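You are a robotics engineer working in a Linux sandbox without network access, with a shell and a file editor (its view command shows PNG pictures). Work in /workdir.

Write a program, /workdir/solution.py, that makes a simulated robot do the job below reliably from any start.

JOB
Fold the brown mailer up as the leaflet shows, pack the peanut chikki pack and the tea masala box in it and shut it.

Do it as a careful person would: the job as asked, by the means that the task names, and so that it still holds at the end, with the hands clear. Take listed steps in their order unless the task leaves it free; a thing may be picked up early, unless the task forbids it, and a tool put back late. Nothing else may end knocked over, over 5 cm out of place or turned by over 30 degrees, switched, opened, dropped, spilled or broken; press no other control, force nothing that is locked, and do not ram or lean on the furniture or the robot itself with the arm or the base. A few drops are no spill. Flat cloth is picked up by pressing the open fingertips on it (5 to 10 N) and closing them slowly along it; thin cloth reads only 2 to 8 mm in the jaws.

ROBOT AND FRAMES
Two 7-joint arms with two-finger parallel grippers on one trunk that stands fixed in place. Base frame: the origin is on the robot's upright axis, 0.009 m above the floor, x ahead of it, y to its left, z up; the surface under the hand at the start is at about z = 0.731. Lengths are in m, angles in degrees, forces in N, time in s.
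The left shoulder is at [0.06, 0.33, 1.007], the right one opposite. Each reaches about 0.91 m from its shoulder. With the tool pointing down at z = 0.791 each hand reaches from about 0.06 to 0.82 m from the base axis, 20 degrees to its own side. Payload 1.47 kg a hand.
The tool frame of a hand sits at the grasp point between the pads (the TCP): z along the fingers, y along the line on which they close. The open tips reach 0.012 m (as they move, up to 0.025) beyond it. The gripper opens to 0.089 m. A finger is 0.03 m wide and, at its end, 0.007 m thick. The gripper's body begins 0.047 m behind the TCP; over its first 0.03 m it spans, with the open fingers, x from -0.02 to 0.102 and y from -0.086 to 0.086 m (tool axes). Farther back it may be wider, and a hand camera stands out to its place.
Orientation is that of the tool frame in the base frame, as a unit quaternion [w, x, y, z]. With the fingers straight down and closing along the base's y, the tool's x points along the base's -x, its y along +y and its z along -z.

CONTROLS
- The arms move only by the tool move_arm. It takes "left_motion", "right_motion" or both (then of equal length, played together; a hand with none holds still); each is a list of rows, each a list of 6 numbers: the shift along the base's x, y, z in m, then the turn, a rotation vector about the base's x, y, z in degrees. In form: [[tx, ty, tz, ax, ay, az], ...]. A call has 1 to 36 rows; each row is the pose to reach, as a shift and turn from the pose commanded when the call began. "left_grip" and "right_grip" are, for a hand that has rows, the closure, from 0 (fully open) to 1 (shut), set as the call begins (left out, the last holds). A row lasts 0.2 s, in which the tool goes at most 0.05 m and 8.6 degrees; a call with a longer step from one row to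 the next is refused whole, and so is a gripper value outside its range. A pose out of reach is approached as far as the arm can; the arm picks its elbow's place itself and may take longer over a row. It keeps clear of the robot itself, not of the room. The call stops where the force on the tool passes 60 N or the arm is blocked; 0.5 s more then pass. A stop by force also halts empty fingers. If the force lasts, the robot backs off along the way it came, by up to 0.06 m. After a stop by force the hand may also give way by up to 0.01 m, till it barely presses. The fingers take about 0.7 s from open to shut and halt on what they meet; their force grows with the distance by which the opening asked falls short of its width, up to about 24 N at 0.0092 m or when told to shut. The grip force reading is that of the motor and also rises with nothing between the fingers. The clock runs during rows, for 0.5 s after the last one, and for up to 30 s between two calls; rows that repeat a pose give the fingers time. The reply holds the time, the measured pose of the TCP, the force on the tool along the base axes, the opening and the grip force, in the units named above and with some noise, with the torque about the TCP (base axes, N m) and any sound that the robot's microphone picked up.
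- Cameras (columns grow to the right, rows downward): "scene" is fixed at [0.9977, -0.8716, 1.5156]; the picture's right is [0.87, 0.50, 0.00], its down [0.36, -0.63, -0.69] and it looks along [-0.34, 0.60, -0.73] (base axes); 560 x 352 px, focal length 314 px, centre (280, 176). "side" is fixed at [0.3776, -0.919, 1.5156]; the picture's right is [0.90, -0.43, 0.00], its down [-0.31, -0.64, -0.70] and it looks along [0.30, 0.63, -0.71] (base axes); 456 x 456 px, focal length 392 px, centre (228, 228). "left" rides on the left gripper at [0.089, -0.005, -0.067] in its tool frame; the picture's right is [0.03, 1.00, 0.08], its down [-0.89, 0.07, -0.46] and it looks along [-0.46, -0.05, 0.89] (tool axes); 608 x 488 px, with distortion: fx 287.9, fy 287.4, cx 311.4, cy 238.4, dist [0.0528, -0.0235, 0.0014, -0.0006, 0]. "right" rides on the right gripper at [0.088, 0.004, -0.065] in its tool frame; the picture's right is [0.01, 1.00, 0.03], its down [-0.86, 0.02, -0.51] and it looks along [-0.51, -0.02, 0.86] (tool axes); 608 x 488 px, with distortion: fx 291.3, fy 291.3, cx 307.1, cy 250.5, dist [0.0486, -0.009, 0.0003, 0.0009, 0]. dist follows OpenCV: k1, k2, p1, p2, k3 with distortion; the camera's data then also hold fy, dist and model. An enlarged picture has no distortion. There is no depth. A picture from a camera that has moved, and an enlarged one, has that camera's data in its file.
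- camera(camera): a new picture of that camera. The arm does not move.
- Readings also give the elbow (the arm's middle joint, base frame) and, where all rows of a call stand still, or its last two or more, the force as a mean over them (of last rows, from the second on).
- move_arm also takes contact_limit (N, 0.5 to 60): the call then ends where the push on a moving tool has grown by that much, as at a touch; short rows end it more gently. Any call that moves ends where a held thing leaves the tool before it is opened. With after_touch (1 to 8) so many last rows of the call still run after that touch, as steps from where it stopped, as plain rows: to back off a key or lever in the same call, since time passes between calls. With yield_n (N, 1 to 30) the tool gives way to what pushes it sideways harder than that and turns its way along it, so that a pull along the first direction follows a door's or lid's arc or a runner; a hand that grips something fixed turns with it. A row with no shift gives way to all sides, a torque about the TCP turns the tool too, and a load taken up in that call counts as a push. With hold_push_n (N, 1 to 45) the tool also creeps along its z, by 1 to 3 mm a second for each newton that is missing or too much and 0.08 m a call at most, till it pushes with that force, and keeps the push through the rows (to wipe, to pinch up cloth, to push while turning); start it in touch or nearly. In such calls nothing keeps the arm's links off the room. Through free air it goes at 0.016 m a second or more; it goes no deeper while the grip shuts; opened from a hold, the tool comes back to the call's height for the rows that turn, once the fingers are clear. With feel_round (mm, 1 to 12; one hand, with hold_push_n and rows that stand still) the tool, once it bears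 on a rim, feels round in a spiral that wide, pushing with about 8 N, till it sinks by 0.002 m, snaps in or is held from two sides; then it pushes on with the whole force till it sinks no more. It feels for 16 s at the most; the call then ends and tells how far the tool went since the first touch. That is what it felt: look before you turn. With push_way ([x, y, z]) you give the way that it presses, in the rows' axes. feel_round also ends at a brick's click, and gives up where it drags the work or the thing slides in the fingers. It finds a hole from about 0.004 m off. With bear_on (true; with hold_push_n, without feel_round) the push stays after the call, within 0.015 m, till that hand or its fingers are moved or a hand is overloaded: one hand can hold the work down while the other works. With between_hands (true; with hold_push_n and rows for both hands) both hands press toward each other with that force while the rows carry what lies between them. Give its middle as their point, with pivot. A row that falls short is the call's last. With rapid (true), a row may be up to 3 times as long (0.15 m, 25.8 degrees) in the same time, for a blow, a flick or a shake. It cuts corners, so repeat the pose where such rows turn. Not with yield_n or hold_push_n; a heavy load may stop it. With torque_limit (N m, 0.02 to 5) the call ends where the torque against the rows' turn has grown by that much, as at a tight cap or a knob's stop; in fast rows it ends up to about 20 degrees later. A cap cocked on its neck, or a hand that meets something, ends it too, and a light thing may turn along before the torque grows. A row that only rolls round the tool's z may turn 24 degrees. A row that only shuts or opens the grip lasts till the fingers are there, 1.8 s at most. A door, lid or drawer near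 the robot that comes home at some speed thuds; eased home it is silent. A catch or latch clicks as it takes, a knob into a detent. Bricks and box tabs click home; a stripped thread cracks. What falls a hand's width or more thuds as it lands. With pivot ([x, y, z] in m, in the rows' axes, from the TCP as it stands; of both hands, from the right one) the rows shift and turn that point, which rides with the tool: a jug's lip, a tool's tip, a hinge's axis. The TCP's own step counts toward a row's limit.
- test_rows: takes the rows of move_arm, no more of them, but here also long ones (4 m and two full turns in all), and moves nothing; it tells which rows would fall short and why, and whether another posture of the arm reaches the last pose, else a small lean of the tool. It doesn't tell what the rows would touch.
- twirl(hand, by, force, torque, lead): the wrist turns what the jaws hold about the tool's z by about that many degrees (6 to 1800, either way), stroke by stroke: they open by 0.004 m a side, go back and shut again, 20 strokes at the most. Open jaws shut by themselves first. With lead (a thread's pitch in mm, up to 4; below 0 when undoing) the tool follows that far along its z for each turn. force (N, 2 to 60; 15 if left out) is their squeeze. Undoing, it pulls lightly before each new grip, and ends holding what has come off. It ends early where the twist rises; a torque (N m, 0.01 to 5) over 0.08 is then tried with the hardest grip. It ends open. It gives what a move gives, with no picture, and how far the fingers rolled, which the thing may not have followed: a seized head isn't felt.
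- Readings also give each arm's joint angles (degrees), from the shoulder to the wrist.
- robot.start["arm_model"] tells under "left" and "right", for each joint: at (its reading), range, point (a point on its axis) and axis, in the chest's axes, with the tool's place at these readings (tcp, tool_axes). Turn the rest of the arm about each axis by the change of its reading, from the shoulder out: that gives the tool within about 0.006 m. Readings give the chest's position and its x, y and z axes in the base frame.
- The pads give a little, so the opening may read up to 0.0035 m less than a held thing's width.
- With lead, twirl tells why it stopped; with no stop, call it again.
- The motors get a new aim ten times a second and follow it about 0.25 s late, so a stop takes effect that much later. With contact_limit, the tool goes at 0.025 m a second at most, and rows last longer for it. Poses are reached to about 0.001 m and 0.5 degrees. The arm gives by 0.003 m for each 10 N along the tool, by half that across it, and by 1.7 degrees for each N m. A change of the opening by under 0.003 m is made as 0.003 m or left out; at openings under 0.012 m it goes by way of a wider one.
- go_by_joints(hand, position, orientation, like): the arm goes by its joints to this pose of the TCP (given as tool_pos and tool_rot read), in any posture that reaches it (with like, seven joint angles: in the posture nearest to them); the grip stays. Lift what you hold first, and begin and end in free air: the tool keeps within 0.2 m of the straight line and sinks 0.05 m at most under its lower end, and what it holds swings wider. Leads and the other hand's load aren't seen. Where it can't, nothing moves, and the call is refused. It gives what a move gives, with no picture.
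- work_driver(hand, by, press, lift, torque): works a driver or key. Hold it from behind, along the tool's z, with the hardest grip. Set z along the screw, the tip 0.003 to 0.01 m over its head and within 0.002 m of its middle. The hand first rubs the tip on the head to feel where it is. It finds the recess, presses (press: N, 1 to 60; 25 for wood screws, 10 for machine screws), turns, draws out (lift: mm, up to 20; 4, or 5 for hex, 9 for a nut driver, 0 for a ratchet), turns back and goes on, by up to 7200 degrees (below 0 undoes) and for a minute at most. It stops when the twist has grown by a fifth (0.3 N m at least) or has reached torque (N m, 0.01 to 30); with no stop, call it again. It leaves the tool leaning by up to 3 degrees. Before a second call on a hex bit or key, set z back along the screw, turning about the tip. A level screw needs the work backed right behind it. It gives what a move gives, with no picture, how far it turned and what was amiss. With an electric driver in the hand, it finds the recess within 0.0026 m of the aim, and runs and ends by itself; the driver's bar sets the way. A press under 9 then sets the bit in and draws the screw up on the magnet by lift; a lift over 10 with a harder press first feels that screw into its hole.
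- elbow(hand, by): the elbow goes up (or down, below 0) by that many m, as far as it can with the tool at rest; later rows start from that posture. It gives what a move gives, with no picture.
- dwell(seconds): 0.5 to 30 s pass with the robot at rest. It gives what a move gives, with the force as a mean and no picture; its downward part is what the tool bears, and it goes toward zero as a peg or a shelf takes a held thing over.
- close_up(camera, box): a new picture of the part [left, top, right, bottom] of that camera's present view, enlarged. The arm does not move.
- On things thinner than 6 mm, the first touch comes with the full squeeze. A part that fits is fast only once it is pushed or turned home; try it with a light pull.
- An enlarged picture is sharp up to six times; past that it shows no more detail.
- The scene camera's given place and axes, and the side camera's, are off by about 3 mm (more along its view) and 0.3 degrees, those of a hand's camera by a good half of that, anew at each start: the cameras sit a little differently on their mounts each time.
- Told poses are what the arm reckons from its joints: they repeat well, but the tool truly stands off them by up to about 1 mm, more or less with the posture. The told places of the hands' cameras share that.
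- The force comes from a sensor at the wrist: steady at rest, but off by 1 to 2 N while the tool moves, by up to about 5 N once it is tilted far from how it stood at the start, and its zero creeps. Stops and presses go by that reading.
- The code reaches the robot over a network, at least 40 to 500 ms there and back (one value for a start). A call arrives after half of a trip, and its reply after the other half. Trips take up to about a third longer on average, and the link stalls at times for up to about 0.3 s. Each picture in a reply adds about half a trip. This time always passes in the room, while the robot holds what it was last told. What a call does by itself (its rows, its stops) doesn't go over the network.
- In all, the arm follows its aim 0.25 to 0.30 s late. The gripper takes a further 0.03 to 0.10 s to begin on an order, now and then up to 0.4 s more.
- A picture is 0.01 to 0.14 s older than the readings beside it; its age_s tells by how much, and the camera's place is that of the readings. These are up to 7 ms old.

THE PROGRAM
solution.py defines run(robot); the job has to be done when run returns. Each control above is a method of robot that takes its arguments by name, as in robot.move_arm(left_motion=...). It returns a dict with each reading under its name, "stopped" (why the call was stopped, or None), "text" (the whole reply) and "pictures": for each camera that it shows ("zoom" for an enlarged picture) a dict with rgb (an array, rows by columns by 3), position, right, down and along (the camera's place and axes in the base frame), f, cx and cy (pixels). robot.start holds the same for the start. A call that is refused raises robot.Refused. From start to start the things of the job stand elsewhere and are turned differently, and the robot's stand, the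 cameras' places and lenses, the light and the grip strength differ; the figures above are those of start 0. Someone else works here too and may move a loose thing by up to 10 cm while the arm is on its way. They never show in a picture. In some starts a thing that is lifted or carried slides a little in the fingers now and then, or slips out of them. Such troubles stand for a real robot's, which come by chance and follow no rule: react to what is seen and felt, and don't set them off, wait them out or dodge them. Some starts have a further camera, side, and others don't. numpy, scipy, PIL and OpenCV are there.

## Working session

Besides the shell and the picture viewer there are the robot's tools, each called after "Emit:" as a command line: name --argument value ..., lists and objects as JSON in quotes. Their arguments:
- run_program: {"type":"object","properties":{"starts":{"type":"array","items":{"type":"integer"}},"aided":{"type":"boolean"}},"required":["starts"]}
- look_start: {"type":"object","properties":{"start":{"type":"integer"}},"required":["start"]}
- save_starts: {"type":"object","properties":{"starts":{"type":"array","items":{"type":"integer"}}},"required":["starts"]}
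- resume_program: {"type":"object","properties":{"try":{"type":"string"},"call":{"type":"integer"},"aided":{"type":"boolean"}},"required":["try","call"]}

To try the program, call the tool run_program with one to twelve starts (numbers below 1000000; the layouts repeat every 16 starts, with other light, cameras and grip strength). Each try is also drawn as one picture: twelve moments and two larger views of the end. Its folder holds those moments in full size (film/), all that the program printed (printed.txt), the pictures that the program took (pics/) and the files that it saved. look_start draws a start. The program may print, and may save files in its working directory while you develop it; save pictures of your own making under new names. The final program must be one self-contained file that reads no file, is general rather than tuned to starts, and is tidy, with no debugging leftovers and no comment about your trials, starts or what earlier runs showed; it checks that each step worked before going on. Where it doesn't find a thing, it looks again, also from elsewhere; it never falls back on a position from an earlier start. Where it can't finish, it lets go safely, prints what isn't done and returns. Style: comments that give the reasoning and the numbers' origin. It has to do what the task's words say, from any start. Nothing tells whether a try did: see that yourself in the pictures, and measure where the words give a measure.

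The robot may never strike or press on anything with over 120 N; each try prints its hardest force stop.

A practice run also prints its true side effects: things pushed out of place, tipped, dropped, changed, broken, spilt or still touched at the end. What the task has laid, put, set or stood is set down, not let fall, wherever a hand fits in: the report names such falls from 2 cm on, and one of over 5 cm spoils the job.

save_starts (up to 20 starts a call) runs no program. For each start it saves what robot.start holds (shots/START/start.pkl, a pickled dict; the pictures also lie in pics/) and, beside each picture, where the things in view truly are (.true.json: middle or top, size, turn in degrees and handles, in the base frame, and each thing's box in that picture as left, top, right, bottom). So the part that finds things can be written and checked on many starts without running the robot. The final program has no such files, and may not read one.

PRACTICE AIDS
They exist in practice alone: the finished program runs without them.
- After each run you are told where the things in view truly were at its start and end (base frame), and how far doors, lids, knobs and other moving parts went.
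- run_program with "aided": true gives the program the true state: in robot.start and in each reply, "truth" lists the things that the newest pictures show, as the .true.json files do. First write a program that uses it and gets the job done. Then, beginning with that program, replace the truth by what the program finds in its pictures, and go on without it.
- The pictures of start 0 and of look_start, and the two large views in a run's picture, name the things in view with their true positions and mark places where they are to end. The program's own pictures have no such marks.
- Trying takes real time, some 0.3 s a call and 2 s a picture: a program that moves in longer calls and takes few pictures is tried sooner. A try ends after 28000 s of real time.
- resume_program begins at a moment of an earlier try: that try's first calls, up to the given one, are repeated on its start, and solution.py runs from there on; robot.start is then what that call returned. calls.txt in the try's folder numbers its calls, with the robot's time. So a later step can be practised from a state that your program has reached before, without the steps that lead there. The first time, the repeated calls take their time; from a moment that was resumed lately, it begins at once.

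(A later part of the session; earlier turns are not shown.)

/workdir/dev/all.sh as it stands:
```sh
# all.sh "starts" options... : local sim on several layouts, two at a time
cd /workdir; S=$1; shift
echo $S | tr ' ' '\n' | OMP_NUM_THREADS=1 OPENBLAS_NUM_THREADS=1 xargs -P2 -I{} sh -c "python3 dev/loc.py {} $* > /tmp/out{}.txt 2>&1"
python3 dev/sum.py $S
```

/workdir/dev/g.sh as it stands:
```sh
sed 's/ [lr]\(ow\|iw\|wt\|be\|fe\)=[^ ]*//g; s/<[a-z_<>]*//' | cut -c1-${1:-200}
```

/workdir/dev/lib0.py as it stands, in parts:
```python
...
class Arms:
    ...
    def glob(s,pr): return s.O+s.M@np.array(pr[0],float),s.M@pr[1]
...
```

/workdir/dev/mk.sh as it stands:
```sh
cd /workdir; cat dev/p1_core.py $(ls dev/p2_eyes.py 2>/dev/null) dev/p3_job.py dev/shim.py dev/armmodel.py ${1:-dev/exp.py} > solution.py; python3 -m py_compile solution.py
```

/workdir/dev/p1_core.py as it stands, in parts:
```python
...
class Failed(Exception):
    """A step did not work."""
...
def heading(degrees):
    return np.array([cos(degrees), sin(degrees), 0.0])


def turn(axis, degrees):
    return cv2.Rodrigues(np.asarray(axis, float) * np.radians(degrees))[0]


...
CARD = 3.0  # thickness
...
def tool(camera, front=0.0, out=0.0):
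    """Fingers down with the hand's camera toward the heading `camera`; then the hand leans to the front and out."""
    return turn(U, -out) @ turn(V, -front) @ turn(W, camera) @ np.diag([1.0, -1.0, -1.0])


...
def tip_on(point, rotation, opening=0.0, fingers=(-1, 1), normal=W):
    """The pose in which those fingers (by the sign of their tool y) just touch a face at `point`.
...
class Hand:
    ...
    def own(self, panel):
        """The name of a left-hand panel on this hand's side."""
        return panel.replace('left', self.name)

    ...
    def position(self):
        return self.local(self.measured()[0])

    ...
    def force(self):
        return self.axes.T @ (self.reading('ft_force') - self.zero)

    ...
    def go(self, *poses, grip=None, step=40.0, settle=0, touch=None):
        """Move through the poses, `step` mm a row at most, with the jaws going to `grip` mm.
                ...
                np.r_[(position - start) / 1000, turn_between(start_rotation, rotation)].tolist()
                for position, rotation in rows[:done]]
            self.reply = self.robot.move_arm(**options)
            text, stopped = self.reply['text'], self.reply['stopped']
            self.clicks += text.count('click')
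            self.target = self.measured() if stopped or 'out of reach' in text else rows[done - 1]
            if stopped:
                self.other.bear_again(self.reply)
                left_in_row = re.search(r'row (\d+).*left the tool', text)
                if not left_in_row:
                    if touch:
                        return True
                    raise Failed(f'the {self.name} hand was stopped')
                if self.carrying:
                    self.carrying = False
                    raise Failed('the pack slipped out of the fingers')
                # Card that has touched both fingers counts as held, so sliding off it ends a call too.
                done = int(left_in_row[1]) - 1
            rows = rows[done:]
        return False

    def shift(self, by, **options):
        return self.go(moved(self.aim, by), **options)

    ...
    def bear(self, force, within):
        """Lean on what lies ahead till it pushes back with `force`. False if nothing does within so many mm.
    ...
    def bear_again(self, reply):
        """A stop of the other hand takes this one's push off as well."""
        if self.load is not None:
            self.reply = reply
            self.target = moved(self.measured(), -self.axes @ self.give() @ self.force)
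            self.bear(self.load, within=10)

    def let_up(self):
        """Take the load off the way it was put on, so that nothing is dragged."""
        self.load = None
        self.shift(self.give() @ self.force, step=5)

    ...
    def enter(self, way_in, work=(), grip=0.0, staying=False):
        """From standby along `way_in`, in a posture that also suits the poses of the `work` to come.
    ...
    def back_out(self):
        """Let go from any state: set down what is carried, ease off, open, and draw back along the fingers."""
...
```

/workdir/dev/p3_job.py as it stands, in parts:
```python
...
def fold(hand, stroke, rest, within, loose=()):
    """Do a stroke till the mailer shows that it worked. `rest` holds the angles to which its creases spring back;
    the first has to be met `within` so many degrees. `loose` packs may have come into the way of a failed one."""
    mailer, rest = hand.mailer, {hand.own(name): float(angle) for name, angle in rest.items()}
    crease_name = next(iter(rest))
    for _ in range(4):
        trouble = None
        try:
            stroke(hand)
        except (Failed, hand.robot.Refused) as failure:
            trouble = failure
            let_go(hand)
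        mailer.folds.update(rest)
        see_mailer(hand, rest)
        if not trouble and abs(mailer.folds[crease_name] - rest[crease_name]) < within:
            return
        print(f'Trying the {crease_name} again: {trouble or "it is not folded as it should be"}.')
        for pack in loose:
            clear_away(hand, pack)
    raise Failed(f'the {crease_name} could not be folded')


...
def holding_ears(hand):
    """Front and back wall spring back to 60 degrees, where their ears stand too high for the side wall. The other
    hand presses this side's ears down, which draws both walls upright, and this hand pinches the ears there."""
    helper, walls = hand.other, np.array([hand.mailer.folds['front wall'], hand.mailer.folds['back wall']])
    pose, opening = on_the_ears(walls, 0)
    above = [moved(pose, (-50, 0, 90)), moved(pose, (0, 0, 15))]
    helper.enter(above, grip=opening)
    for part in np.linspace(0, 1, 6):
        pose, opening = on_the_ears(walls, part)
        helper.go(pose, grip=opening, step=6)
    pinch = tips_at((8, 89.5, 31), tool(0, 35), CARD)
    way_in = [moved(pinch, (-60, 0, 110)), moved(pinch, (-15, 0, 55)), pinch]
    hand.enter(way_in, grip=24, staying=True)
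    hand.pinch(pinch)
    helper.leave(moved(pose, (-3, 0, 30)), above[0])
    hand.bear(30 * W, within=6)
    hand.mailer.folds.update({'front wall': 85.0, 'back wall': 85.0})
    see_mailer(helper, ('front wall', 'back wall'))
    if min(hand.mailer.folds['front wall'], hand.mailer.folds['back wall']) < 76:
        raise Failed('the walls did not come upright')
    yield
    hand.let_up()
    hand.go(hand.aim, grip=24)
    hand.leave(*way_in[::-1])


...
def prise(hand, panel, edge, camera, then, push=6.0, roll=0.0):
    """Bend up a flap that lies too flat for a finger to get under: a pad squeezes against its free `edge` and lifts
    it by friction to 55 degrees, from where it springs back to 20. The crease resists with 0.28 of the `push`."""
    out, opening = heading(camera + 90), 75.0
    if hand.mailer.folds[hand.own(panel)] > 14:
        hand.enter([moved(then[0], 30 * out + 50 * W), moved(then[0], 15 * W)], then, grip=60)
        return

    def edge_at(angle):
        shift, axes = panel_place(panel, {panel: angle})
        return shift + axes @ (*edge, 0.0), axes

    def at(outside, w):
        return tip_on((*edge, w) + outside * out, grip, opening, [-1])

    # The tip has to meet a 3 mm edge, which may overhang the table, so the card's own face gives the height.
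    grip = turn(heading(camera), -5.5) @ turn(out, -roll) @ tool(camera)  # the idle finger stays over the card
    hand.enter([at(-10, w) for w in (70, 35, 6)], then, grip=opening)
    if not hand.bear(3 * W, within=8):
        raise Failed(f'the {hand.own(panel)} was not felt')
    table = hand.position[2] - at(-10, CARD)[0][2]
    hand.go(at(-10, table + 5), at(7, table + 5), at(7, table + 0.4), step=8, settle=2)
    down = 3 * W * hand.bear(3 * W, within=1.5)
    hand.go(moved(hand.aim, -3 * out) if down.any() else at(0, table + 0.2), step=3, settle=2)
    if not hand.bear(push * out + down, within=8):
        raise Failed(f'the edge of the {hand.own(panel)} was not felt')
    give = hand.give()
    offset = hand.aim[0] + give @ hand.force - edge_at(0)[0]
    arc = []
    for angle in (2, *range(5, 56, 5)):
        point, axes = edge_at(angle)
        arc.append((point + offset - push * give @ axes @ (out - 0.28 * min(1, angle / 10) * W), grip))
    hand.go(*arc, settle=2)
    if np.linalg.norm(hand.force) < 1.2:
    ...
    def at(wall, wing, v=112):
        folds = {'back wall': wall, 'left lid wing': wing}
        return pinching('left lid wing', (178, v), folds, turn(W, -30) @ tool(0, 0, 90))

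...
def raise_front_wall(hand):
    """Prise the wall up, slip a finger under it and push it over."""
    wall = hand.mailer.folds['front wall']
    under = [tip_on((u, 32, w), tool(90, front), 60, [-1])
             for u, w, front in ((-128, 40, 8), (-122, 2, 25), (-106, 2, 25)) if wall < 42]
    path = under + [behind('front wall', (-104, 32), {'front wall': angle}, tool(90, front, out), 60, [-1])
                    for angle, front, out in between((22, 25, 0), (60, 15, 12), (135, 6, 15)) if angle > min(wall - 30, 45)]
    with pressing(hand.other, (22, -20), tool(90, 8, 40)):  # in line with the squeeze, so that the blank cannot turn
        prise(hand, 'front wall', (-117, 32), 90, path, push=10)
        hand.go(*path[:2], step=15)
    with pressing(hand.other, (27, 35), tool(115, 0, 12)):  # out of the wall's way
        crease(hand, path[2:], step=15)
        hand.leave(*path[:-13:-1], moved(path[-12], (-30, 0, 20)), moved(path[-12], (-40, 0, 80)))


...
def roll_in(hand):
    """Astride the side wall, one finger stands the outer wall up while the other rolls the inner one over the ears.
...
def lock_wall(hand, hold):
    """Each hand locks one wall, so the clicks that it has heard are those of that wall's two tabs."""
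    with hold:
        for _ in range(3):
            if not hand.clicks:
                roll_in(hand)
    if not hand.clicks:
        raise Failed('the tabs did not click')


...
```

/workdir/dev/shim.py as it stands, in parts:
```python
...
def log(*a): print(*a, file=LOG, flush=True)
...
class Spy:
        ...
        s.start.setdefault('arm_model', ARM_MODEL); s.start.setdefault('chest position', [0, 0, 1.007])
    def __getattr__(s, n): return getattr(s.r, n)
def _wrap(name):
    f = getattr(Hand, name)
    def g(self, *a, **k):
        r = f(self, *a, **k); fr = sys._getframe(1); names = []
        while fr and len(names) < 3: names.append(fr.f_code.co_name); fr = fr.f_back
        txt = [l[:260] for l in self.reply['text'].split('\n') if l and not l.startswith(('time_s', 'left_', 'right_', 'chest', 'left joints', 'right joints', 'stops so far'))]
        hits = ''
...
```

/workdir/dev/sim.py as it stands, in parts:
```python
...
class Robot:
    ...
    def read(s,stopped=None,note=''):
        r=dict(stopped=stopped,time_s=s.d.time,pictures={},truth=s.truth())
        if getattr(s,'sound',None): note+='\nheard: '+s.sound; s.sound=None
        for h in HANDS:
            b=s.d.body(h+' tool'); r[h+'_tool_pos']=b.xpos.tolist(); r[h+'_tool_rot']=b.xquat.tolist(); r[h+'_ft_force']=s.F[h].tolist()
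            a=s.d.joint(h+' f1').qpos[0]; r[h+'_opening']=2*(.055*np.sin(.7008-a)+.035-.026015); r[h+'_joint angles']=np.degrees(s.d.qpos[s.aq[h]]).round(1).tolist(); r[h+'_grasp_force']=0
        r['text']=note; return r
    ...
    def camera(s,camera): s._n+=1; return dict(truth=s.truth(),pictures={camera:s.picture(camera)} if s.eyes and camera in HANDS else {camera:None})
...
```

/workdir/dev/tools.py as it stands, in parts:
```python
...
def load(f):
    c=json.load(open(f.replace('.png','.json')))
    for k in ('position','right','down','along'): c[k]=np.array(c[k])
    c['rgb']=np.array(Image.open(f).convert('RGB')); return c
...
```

```bash
cd /workdir; for s in 1 18; do echo == $s; awk '/llw=[0-9] |rlw=[0-9] |bw=7/{f=1} f' runs/039_start$s/log.txt | grep "prise\|NOTE\|SEEN" | sh dev/g.sh 120 | head -$([ $s = 1 ] && echo 22 || echo 14); done
```

```text
== 1
  SEEN #168 bw=72 rlw=3 | [586.  -18.2 741.6] -2.1 err [-0.2 -0.2  0.2] 0.1 
  SEEN #178 bw=72 rlw=3 | [586.  -18.1 741.6] -2.1 err [-0.3 -0.2  0.2] -0.1 
#186  prise r [-85.7  32.1  21.1] F [-0.  -0.1  0.9] o75.2  
#188  prise r [-85.3  32.   20.5] F [-4.4  0.6  4.6] o76.0  
#190 BEAR prise r [-75.1  33.7  23.9] [-10.   0.   3.] F [-0.9  0.2  1.5] False o75.2 
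  SEEN #199 bw=72 fw=2 rlw=3 | [581.7 -17.2 741.6] -1.7 err [ 0.2 -0.5  0.2] -0.1 
  NOTE Trying the front wall again: the edge of the front wall was not felt.
  SEEN #217 bw=72 rlw=4 | [581.5 -17.5 741.6] -1.7 err [-0.3 -0.6  0.2] -0.0 
#224  prise r [-85.4  32.   21.1] F [-0.3  0.1 -0.1] o74.8  
#225 BEAR prise r [-85.6  31.8  19.5] [0. 0. 3.] F [-0.1  0.1  0. ] False o74.8 
#226  prise r [-84.2  31.5  18.4] F [-9.   2.3 -0.2] o76.9  
#227  prise r [-53.9  34.2  68. ] F [-0.2  0.4 -0.2] o74.8  
  SEEN #237 bw=71 rlw=4 | [577.3 -17.4 741.6] -1.6 err [-0.3 -0.7  0.2] 0.0 
  NOTE Trying the front wall again: the front wall slipped off the pad.
  SEEN #256 bw=71 rlw=4 | [577.4 -17.6 741.6] -1.6 err [-0.3 -0.9  0.2] 0.1 
#257 swing_to enter r [-129.8  260.4  230.1] F [-0.1  0.3 -0.2] o88.8 ['poor reach 12 [ 44. -20. -33. 133. -12.  64. 110
#263  prise r [-84.6  32.4  21. ] F [-0.2 -0.4  0.6] o74.8  
#264 BEAR prise r [-85.6  32.5  19.7] [0. 0. 3.] F [-0.1 -0.5  0.1] False o74.8 
#265  prise r [-80.3  31.8  20.4] F [-3.3 -0.2  1.1] o75.6  
#268  prise r [-51.8  32.3  71.4] F [-7.   0.6  4.1] o76.4  
#269  prise r [-83.9  33.8  70.6] F [ 0.2 -0.2  0.5] o60.3  
  SEEN #287 bw=70 fw=76 rlw=4 | [577.4 -17.  741.6] -0.3 err [-0.4 -0.9  0.2] 0.0 
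== 18
  SEEN #155 bw=70 llw=4 | [557.  100.2 751.4] -2.9 err [0.1 1.2 1.9] -0.1 
  SEEN #164 bw=70 llw=4 | [557.3 100.6 751.4] -3.0 err [0.2 1.6 1.9] 0.0 
#173  prise l [-85.8  32.2  19.9] F [-0.   0.2  0.5] o74.9  
#175 BEAR prise l [-86.7  33.1  17.1] [0. 0. 3.] F [0.2 0.  0.4] False o74.9 
#176  prise l [-80.2  32.   19.1] F [-3.1  0.   0.7] o75.5  
#183  prise l [-41.9  34.3  71.8] F [0.1 0.2 0.2] o74.9  
  SEEN #193 bw=69 fw=4 llw=4(+3) | [552.9  99.9 751.4] -4.4 err [-0.   1.3  1.9] 0.1 
  NOTE Trying the front wall again: the front wall slipped off the pad.
  SEEN #212 bw=69 fw=2 llw=4(+3) | [552.4  99.7 751.4] -4.5 err [-0.3  1.6  1.9] 0.1 
#221  prise l [-85.1  32.   18.8] F [0.  0.  0.2] o74.9  
#222 BEAR prise l [-86.4  32.3  17.2] [0. 0. 3.] F [ 0.1 -0.1 -0.1] False o74.9 
#223  prise l [-80.2  32.4  17.9] F [-3.2  1.2  0.4] o75.5  
#229  prise l [-46.4  33.3  70.6] F [-6.6 -0.4  3.3] o76.5  
#230  prise l [-79.   34.4  69.7] F [-0.1  0.2 -0.2] o60.5  
```

```bash
cd /workdir; sed -n '313,318p' runs/039_start29/calls.txt; cat runs/039_start29/printed.txt | head -3; ls runs/039_start29 runs/039_start29/film; python3 - <<'E'
import sys,pickle,numpy as np,cv2,json
sys.path.insert(0,'dev')
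# table front edge from the scene picture: rectify onto the table plane
ims=[]
for s in (1,18,20,29,8,3,6,7):
    st=pickle.load(open(f'shots/{s}/start.pkl','rb')); p=st['pictures']['scene']
    t=json.load(open([f for f in __import__('glob').glob(f'shots/{s}/pics/*scene.true.json')][0])); t=t if isinstance(t,list) else t.get('things',t)
    m=[x for x in t if x['name']=='brown mailer'][0]; z=m['centre'][2]
    X,Y=np.meshgrid(np.arange(.40,.56,.001),np.arange(.25,-.25,-.001)); d=np.stack([X,Y,X*0+z],-1)-p['position']; w=d@p['along']
    im=cv2.remap(p['rgb'],(p['cx']-.5+p['f']*(d@p['right'])/w).astype('f'),(p['cy']-.5+p['f']*(d@p['down'])/w).astype('f'),cv2.INTER_CUBIC)
    im[::6,50]=255; im[::6,100]=255; im[:,0]=0; cv2.putText(im,str(s),(5,15),0,.5,(255,255,0)); ims.append(im)
cv2.imwrite('dev/a.png',np.hstack(ims)[...,::-1])
E
```

```text
313 727.6 s move_arm
314 729.1 s move_arm
315 731.5 s move_arm
316 733.1 s move_arm
317 736.7 s move_arm
318 738.3 s move_arm
Trying the right outer wall again: the right hand was stopped.
Trying the right outer wall again: something is in the way of the left hand.
Trying the right outer wall again: something is in the way of the right hand.
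runs/039_start29:
calls.txt
film
film.png
log.txt
pics
printed.txt
rec.pkl
solution.py

runs/039_start29/film:
00_0s.png
01_47s.png
02_87s.png
03_120s.png
04_177s.png
05_251s.png
06_353s.png
07_493s.png
08_683s.png
09_801s.png
10_938s.png
11_1044s.png
```

View /workdir/dev/a.png

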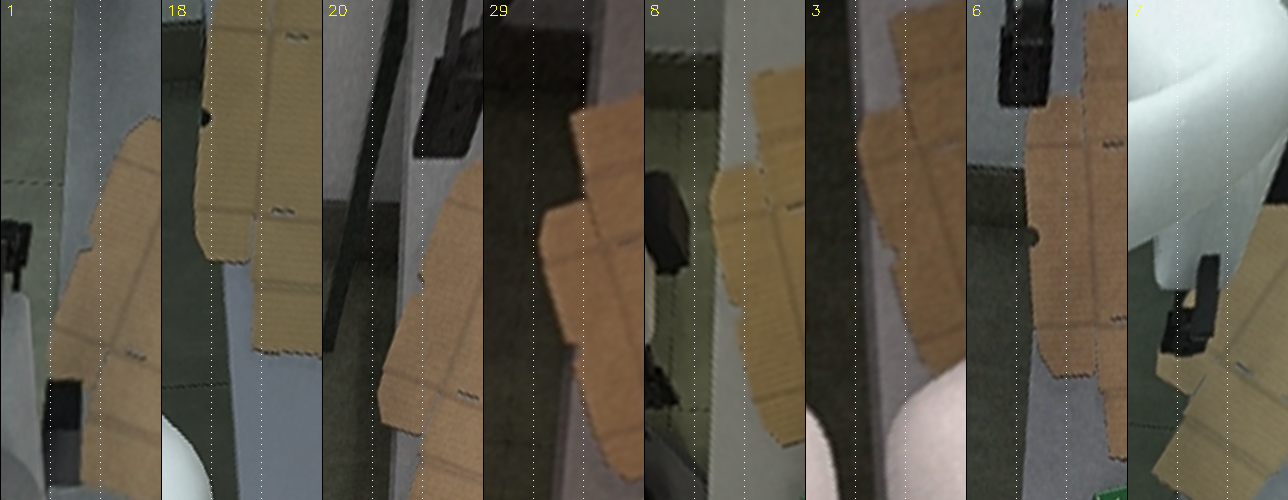

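```bash
cd /workdir; grep -oh "stopped [^'\"]*" runs/03[1-9]*/log.txt | sed 's/[0-9]\+/N/g; s/left hand\|right hand/H/' | cut -c1-170 | sort | uniq -c; grep -n "left the tool" -B3 -A3 dev/old/p1_core.py | cut -c1-160; for s in 18 6; do echo == $s; grep -B5 -A8 "NOTE.*slipped out" runs/039_start$s/log.txt | grep -v look | sh dev/g.sh 170 | grep -v SEEN; grep PACK runs/039_start$s/log.txt | tail -6 | cut -c1-70; done
```

```text
     74 stopped in row N (H): the force on the tool changed by as much as was asked; the commanded pose now lies on the row
      2 stopped in row N (H): the force on the tool passed its limit at N N (the readings are from after the stop); the commanded pose is now the measured one
300-            if self.reply['stopped']:
301-                self.other.bear_again(self.reply)
302-                # Card that has touched both fingers counts as held, so sliding off it ends the call too.
303:                let_go = re.search(r'row (\d+).*left the tool', self.reply['text'])
304-                if not let_go or self.carrying:
305-                    return True
306-                done = int(let_go[1]) - 1
== 18
  PACK p #504 [ 126.2 -280.8    0. ] 91 [86.6 40.2 19.1] err [0.1 0.4] 0.1 [-1.4 -0.8  1.1]
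#508  move_in r [126.4 276.   29. ] F [0.1 0.2 0.8] o40.6  
  NOTE Trying the peanut chikki pack again: the pack slipped out of the fingers.
#510  back_out r [ -0.3 281.4  49.3] F [ 0.4  0.2 -0.2] o45.1  
  PACK p #520 [  51.4 -284.5    0. ] 92 [86.6 40.1 19.1] err [-0.3  0.8] 0.3 [-1.4 -0.9  1.1]
#524  move_in r [ 51.  280.5  29.1] F [ 0.6 -0.3 -0.2] o40.3  
  PACK p #504 [ 126.2 -280.8    0. ] 91 [86.6 40.2 19.1] err [0.1 0.4]
  PACK p #520 [  51.4 -284.5    0. ] 92 [86.6 40.1 19.1] err [-0.3  0.
  PACK p #536 [ 8.6 35.9  0. ] 1 [87.7 40.5 19. ] err [0.5 1.6] 0.4 [-
  PACK t #539 [109.5 317.9   0. ] 115 [80.4 44.9 19.4] err [-1.2  0.8]
  PACK t #556 [-26.4 281.5   0. ] 3 [80.4 45.  19.2] err [-0.3  0.6] -
  PACK t #573 [ 13.2 -36.1   0. ] 178 [78.3 43.5 18.9] err [ 1.7 -2.2]
== 6
  PACK p #468 [ 89.2 302.2   0. ] 141 [95.5 43.9 19.3] err [0.6 2.1] 0.1 [-0.5 -1.1  0.3]
#472  move_in l [ 92.4 300.2  28.7] F [-1.2 -0.2  0. ] o44.5  
  NOTE Trying the peanut chikki pack again: the pack slipped out of the fingers.
#474  back_out l [-14.6 228.2  51.8] F [0.2 0.3 0. ] o49.3  
  PACK p #484 [ -0.1 287.7   0. ] 13 [94.9 41.8 18.9] err [0.4 3. ] -0.1 [-1.1 -3.2 -0.1]
#488  move_in l [  3.8 288.5  29.2] F [-0.   0.1  0.2] o44.5  
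  PACK t #80 [  63.6 -310.6    0. ] 91 [84.5 47.  19.1] err [0. 1.] -0
  PACK p #468 [ 89.2 302.2   0. ] 141 [95.5 43.9 19.3] err [0.6 2.1] 0
  PACK p #484 [ -0.1 287.7   0. ] 13 [94.9 41.8 18.9] err [0.4 3. ] -0
  PACK p #502 [  7.8 -35.1   0. ] 179 [87.1 41.4 18.9] err [ 4.7 -1.6]
  PACK t #505 [ 112.6 -290.3    0. ] 97 [84.5 47.3 19.2] err [-0.1  1.
  PACK t #521 [ 8.7 38.7  0. ] 2 [85.2 44.2 18.9] err [1.3 4.2] 0.4 [-
```

```bash
cd /workdir; cat > dev/exp3.py <<'E'

def run(robot):
    log(robot.start['stopped']); log(robot.start['text'])
    robot.camera(camera='scene')
E
sh dev/mk.sh dev/exp3.py
```

```text
(no output)
```

Emit:
resume_program --try "039_start29" --call 315

```text
start 29: the program ran to its end; ended at 732 s after 1 calls; force stops 0; side effects: parcel left front ear is still touched; parcel left back ear is still touched; parcel right side is still touched; parcel right inner is still touched; picture: runs/040_start29/film.png
truly, at the start (base frame, m): brown mailer middle [0.589, -0.074, 0.739], turned -73.0 degrees; peanut chikki pack middle [0.679, 0.268, 0.746], turned -116.0 degrees; brown mailer inside top [0.593, -0.073, 0.74], turned -73.0 degrees; tea masala box middle [0.689, -0.37, 0.748], turned -66.0 degrees; brown mailer left inner wall middle [0.531, 0.111, 0.739], turned to 0.0 degrees (shut 90.0, open 0.0); brown mailer right front ear middle [0.542, -0.208, 0.739], turned to -0.0 degrees (shut 90.0, open 0.0); brown mailer left wall top middle [0.541, 0.079, 0.739], turned to 0.0 degrees (shut 90.0, open 0.0); brown mailer right inner wall middle [0.646, -0.259, 0.739], turned to 0.0 degrees (shut 90.0, open 0.0); brown mailer right wall top middle [0.636, -0.227, 0.739], turned to 0.0 degrees (shut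 90.0, open 0.0); brown mailer left back ear middle [0.635, 0.06, 0.739], turned to 0.0 degrees (shut 90.0, open 0.0); brown mailer left outer wall middle [0.552, 0.045, 0.739], turned to -0.0 degrees (shut 90.0, open 0.0); brown mailer right outer wall middle [0.626, -0.193, 0.739], turned to -0.0 degrees (shut 90.0, open 0.0); brown mailer left lid wing middle [0.719, 0.077, 0.739], turned to 0.0 degrees (shut 90.0, open 0.0); brown mailer front wall middle [0.507, -0.099, 0.739], turned to -0.0 degrees (shut 90.0, open 0.0); brown mailer left front ear middle [0.475, 0.01, 0.739], turned to -0.0 degrees (shut 90.0, open 0.0); cleaner bottle middle [0.802, 0.41, 0.863], turned -23.0 degrees
truly, at the end (base frame, m): brown mailer middle [0.582, -0.057, 0.739], turned -90.0 degrees; peanut chikki pack middle [0.679, 0.268, 0.746], turned -116.0 degrees; brown mailer inside top [0.586, -0.057, 0.741], turned -90.0 degrees; tea masala box middle [0.689, -0.37, 0.748], turned -66.0 degrees; brown mailer right inner wall middle [0.582, -0.13, 0.778], turned to 88.7 degrees (shut 90.0, open 0.0); brown mailer right wall top middle [0.582, -0.147, 0.805], turned to 63.9 degrees (shut 90.0, open 0.0); brown mailer right outer wall middle [0.582, -0.15, 0.772], turned to 90.2 degrees (shut 90.0, open 0.0); brown mailer left front ear middle [0.552, 0.032, 0.768], turned to 91.0 degrees (shut 90.0, open 0.0); brown mailer right back ear middle [0.612, -0.146, 0.77], turned to 92.7 degrees (shut 90.0, open 0.0); brown mailer right front ear middle [0.553, -0.145, 0.77], turned to 94.5 degrees (shut 90.0, open 0.0); brown mailer left back ear middle [0.61, 0.033, 0.768], turned to 90.8 degrees (shut 90.0, open 0.0); brown mailer left outer wall middle [0.581, 0.068, 0.739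], turned to 0.4 degrees (shut 90.0, open 0.0); brown mailer left wall top middle [0.58, 0.102, 0.739], turned to -0.0 degrees (shut 90.0, open 0.0); brown mailer right lid wing middle [0.635, -0.161, 0.856], turned to 0.2 degrees (shut 90.0, open 0.0); brown mailer back wall middle [0.635, -0.057, 0.771], turned to 91.4 degrees (shut 90.0, open 0.0); brown mailer left lid wing middle [0.633, 0.049, 0.854], turned to 1.4 degrees (shut 90.0, open 0.0)
truly, parts that move: brown mailer left inner wall turns from 90 (shut) to 0 (open) degrees: 0 at the start, 0 to 0 on the way, -0 at the end; brown mailer right front ear turns from 90 (shut) to 0 (open) degrees: -0 at the start, -0 to 162.5 on the way, 94.5 at the end; brown mailer left wall top turns from 90 (shut) to 0 (open) degrees: 0 at the start, 0 to 0 on the way, -0 at the end; brown mailer right inner wall turns from 90 (shut) to 0 (open) degrees: 0 at the start, 0 to 89.1 on the way, 88.7 at the end; brown mailer right wall top turns from 90 (shut) to 0 (open) degrees: 0 at the start, 0 to 64.7 on the way, 63.9 at the end; brown mailer left back ear turns from 90 (shut) to 0 (open) degrees: 0 at the start, 0 to 154.2 on the way, 90.8 at the end; brown mailer left outer wall turns from 90 (shut) to 0 (open) degrees: -0 at the start, -0 to 0.4 on the way, 0.4 at the end; brown mailer right outer wall turns from 90 (shut) to 0 (open) degrees: -0 at the start, -0 to 102.1 on the way, 90.2 at the end
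```

```bash
cd /workdir; cut -c1-260 runs/040*/log.txt; ls runs/040*/pics | tail -2
```

```text
None
time_s: 731.5
left_tool_pos: [0.5728, 0.0325, 0.7803]
left_tool_rot: [0.005, 0.945, 0.009, 0.326]
left_ft_force: [-3.6, 1.3, 26.6]
left_mean force: [-3.49, 1.38, 26.62]
left_wrist_torque: [0.23, -0.04, 0.08]
left_opening: 0.0031
left_grasp_force: 22.8
left_joint angles: [31.6, 30.1, -1.3, 115.8, -89.7, 17.3, 116.0]
left_elbow: [0.2249, 0.23, 1.234]
right_tool_pos: [0.5835, -0.1367, 0.7881]
right_tool_rot: [-0.019, 0.953, 0.003, 0.302]
right_ft_force: [0.5, -2.4, -0.5]
right_mean force: [0.6, -2.55, -0.28]
right_wrist_torque: [-0.05, -0.06, -0.03]
right_opening: 0.0328
right_grasp_force: 1.8
right_joint angles: [50.1, 34.3, -21.2, 108.8, 143.5, -10.0, -110.3]
right_elbow: [0.206, -0.1838, 1.221]
left joints allow a turn about the tool's z of: [290.0, -50.0]
chest position: [-0.0006, -0.0, 1.007]
chest axes: [[1.0, 0.0, 0.0006], [0.0, 1.0, 0.0001], [-0.0006, -0.0001, 1.0]]
stops so far: 1
364_scene.json
364_scene.png
```

```bash
cd /workdir; python3 - <<'E'
s=open('dev/p1_core.py').read()
a=s.index("                left_in_row = re.search"); b=s.index("            rows = rows[done:]")
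s=s[:a]+'''                if 'left the tool' not in text:
                    if touch:
                        return True
                    raise Failed(f'the {self.name} hand was stopped')
                if self.carrying:
                    self.carrying = False
                    raise Failed('the pack slipped out of the fingers')
                # Card that has touched both fingers counts as held, so sliding off it ends a call too: go on.
                row = re.search(r'stopped in row (\\d+)', text)
                done = (int(row[1]) if row else done) - 1
'''+s[b:]
s=s.replace('''        if self.load is not None:
            self.let_up()
        self.carrying = False
        self.go(self.aim, grip=self.opening + 10, settle=2)
''','''        if self.load is not None:
            self.let_up()
            self.shift(2 * W)
        self.carrying = False
        self.go(self.aim, grip=self.opening + 10, settle=2)
''')
open('dev/p1_core.py','w').write(s)
s=open('dev/p3_job.py').read()
a=s.index("    def at(outside, w):"); b=s.index("        raise Failed(f'the edge of the")
s=s[:a]+'''    def at(outside, w):
        return tip_on((*edge, w) + outside * out, grip, opening, [-1])

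    # The tip has to meet a 3 mm edge, which may overhang the table, so the card's own face gives the height.
    hand.enter([at(-10, w) for w in (70, 35, 6)], then, grip=opening)
    if not hand.bear(3 * W, within=8):
        raise Failed(f'the {hand.own(panel)} was not felt')
    table = hand.position[2] - at(-10, CARD)[0][2]
    hand.go(at(-10, table + 5), at(7, table + 5), at(7, table + 0.2), step=8)
    hand.go(at(-1, table + 0.1), step=3, settle=2)
    if not hand.bear(push * out, within=6):
'''+s[b:]
s=s.replace('''    out, opening = heading(camera + 90), 75.0
''','''    out, opening = heading(camera + 90), 75.0
    grip = turn(heading(camera), -5.5) @ turn(out, -roll) @ tool(camera)  # the idle finger stays over the card
''')
s=s.replace("90, path, push=10)","90, path, push=7.5)")
s=s.replace('''        for _ in range(3):
            if not hand.clicks:
                roll_in(hand)
''','''        for _ in range(4):
            try:
                if not hand.clicks:
                    roll_in(hand)
            except Failed:
                hand.back_out()
''')
s=s.replace('''        helper.go(pose, grip=opening, step=6)
''','''        helper.go(pose, grip=opening, step=6)
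        if helper.force[2] > 10:  # the walls' creases take half of that
            raise Failed('something lies on the ears')
''')
open('dev/p3_job.py','w').write(s)
s=open('dev/shim.py').read()
s=s.replace("    def __getattr__(s, n): return getattr(s.r, n)\n","""    def __getattr__(s, n): return getattr(s.r, n)
    def move_arm(s, **k):
        r = s.r.move_arm(**k)
        if r['stopped'] and 'as was asked' not in r['text'] and 'stopped touch' not in r['text']: log('  NOTE #%d' % s.r._n, repr(r['stopped'])[:60], [l[:110] for l in r['text'].split('\\n') if 'stopped' in l or 'left the' in l])
        return r
""")
open('dev/shim.py','w').write(s)
E
sh dev/mk.sh; sh dev/all.sh "9 10"; grep -h "NOTE\|^t " /tmp/out{9,10}.txt; grep -h "prise" /tmp/out9.txt | sh dev/g.sh 120 | head -12
```

```text
9 507 bw=89 fw=89 llw=87 lwt=85 l=91 rlw=87 rwt=85 tf=88 | [573.4 -31.8 747. ] -0.1
10 454 bw=89 fw=89 llw=87 lwt=85 l=91 rlw=88 rwt=86 tf=88 | [588.8  11.1 741. ] -2.5
t 941.8399999915522
t 846.1399999938152
#78  prise r [185.  104.3  22.7] F [0. 0. 0.] o75.0  R.finger-rlw:2
#79  prise r [185.5 100.   22.2] F [-0.7  4.1  0.4] o75.7  R.pad-rlw:4
#81  prise r [185.6  76.7  67. ] F [0.2 5.1 3.6] o76.1  R.pad-rlw:6 R.finger-rlw:5
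#82  prise r [183.5 107.3  64.1] F [0. 0. 0.] o60.0  R.finger-rlw:15 R.pad-rlw:10
#139 swing_to enter r [-129.9  260.   230.1] F [0. 0. 0.] o88.9 ['poor reach 12 [ 43. -22. -32. 134. -13.  66. 110.]']
#145  prise r [-85.3  32.   20.9] F [0. 0. 0.] o75.0  R.finger-fw:1
#146  prise r [-80.4  31.9  20.2] F [-5.5  0.8  1.6] o76.0  R.pad-fw:5 R.finger-table:2
#149  prise r [-53.5  32.4  71.2] F [-7.1  0.3  4.2] o76.4  R.pad-fw:6 R.finger-fw:6
#150  prise r [-85.3  33.5  70.2] F [0. 0. 0.] o60.0  R.finger-fw:10
#266  prise l [ -0.  191.8  20.8] F [0. 0. 0.] o75.0  L.finger-liw:1
#267  prise l [  0.2 187.2  20.4] F [-0.5  4.5  0.1] o75.7  L.finger-table:1 L.pad-liw:5
#269  prise l [  0.1 158.   75.7] F [0.1 4.7 4.1] o76.0  L.pad-liw:8 L.finger-liw:6
```

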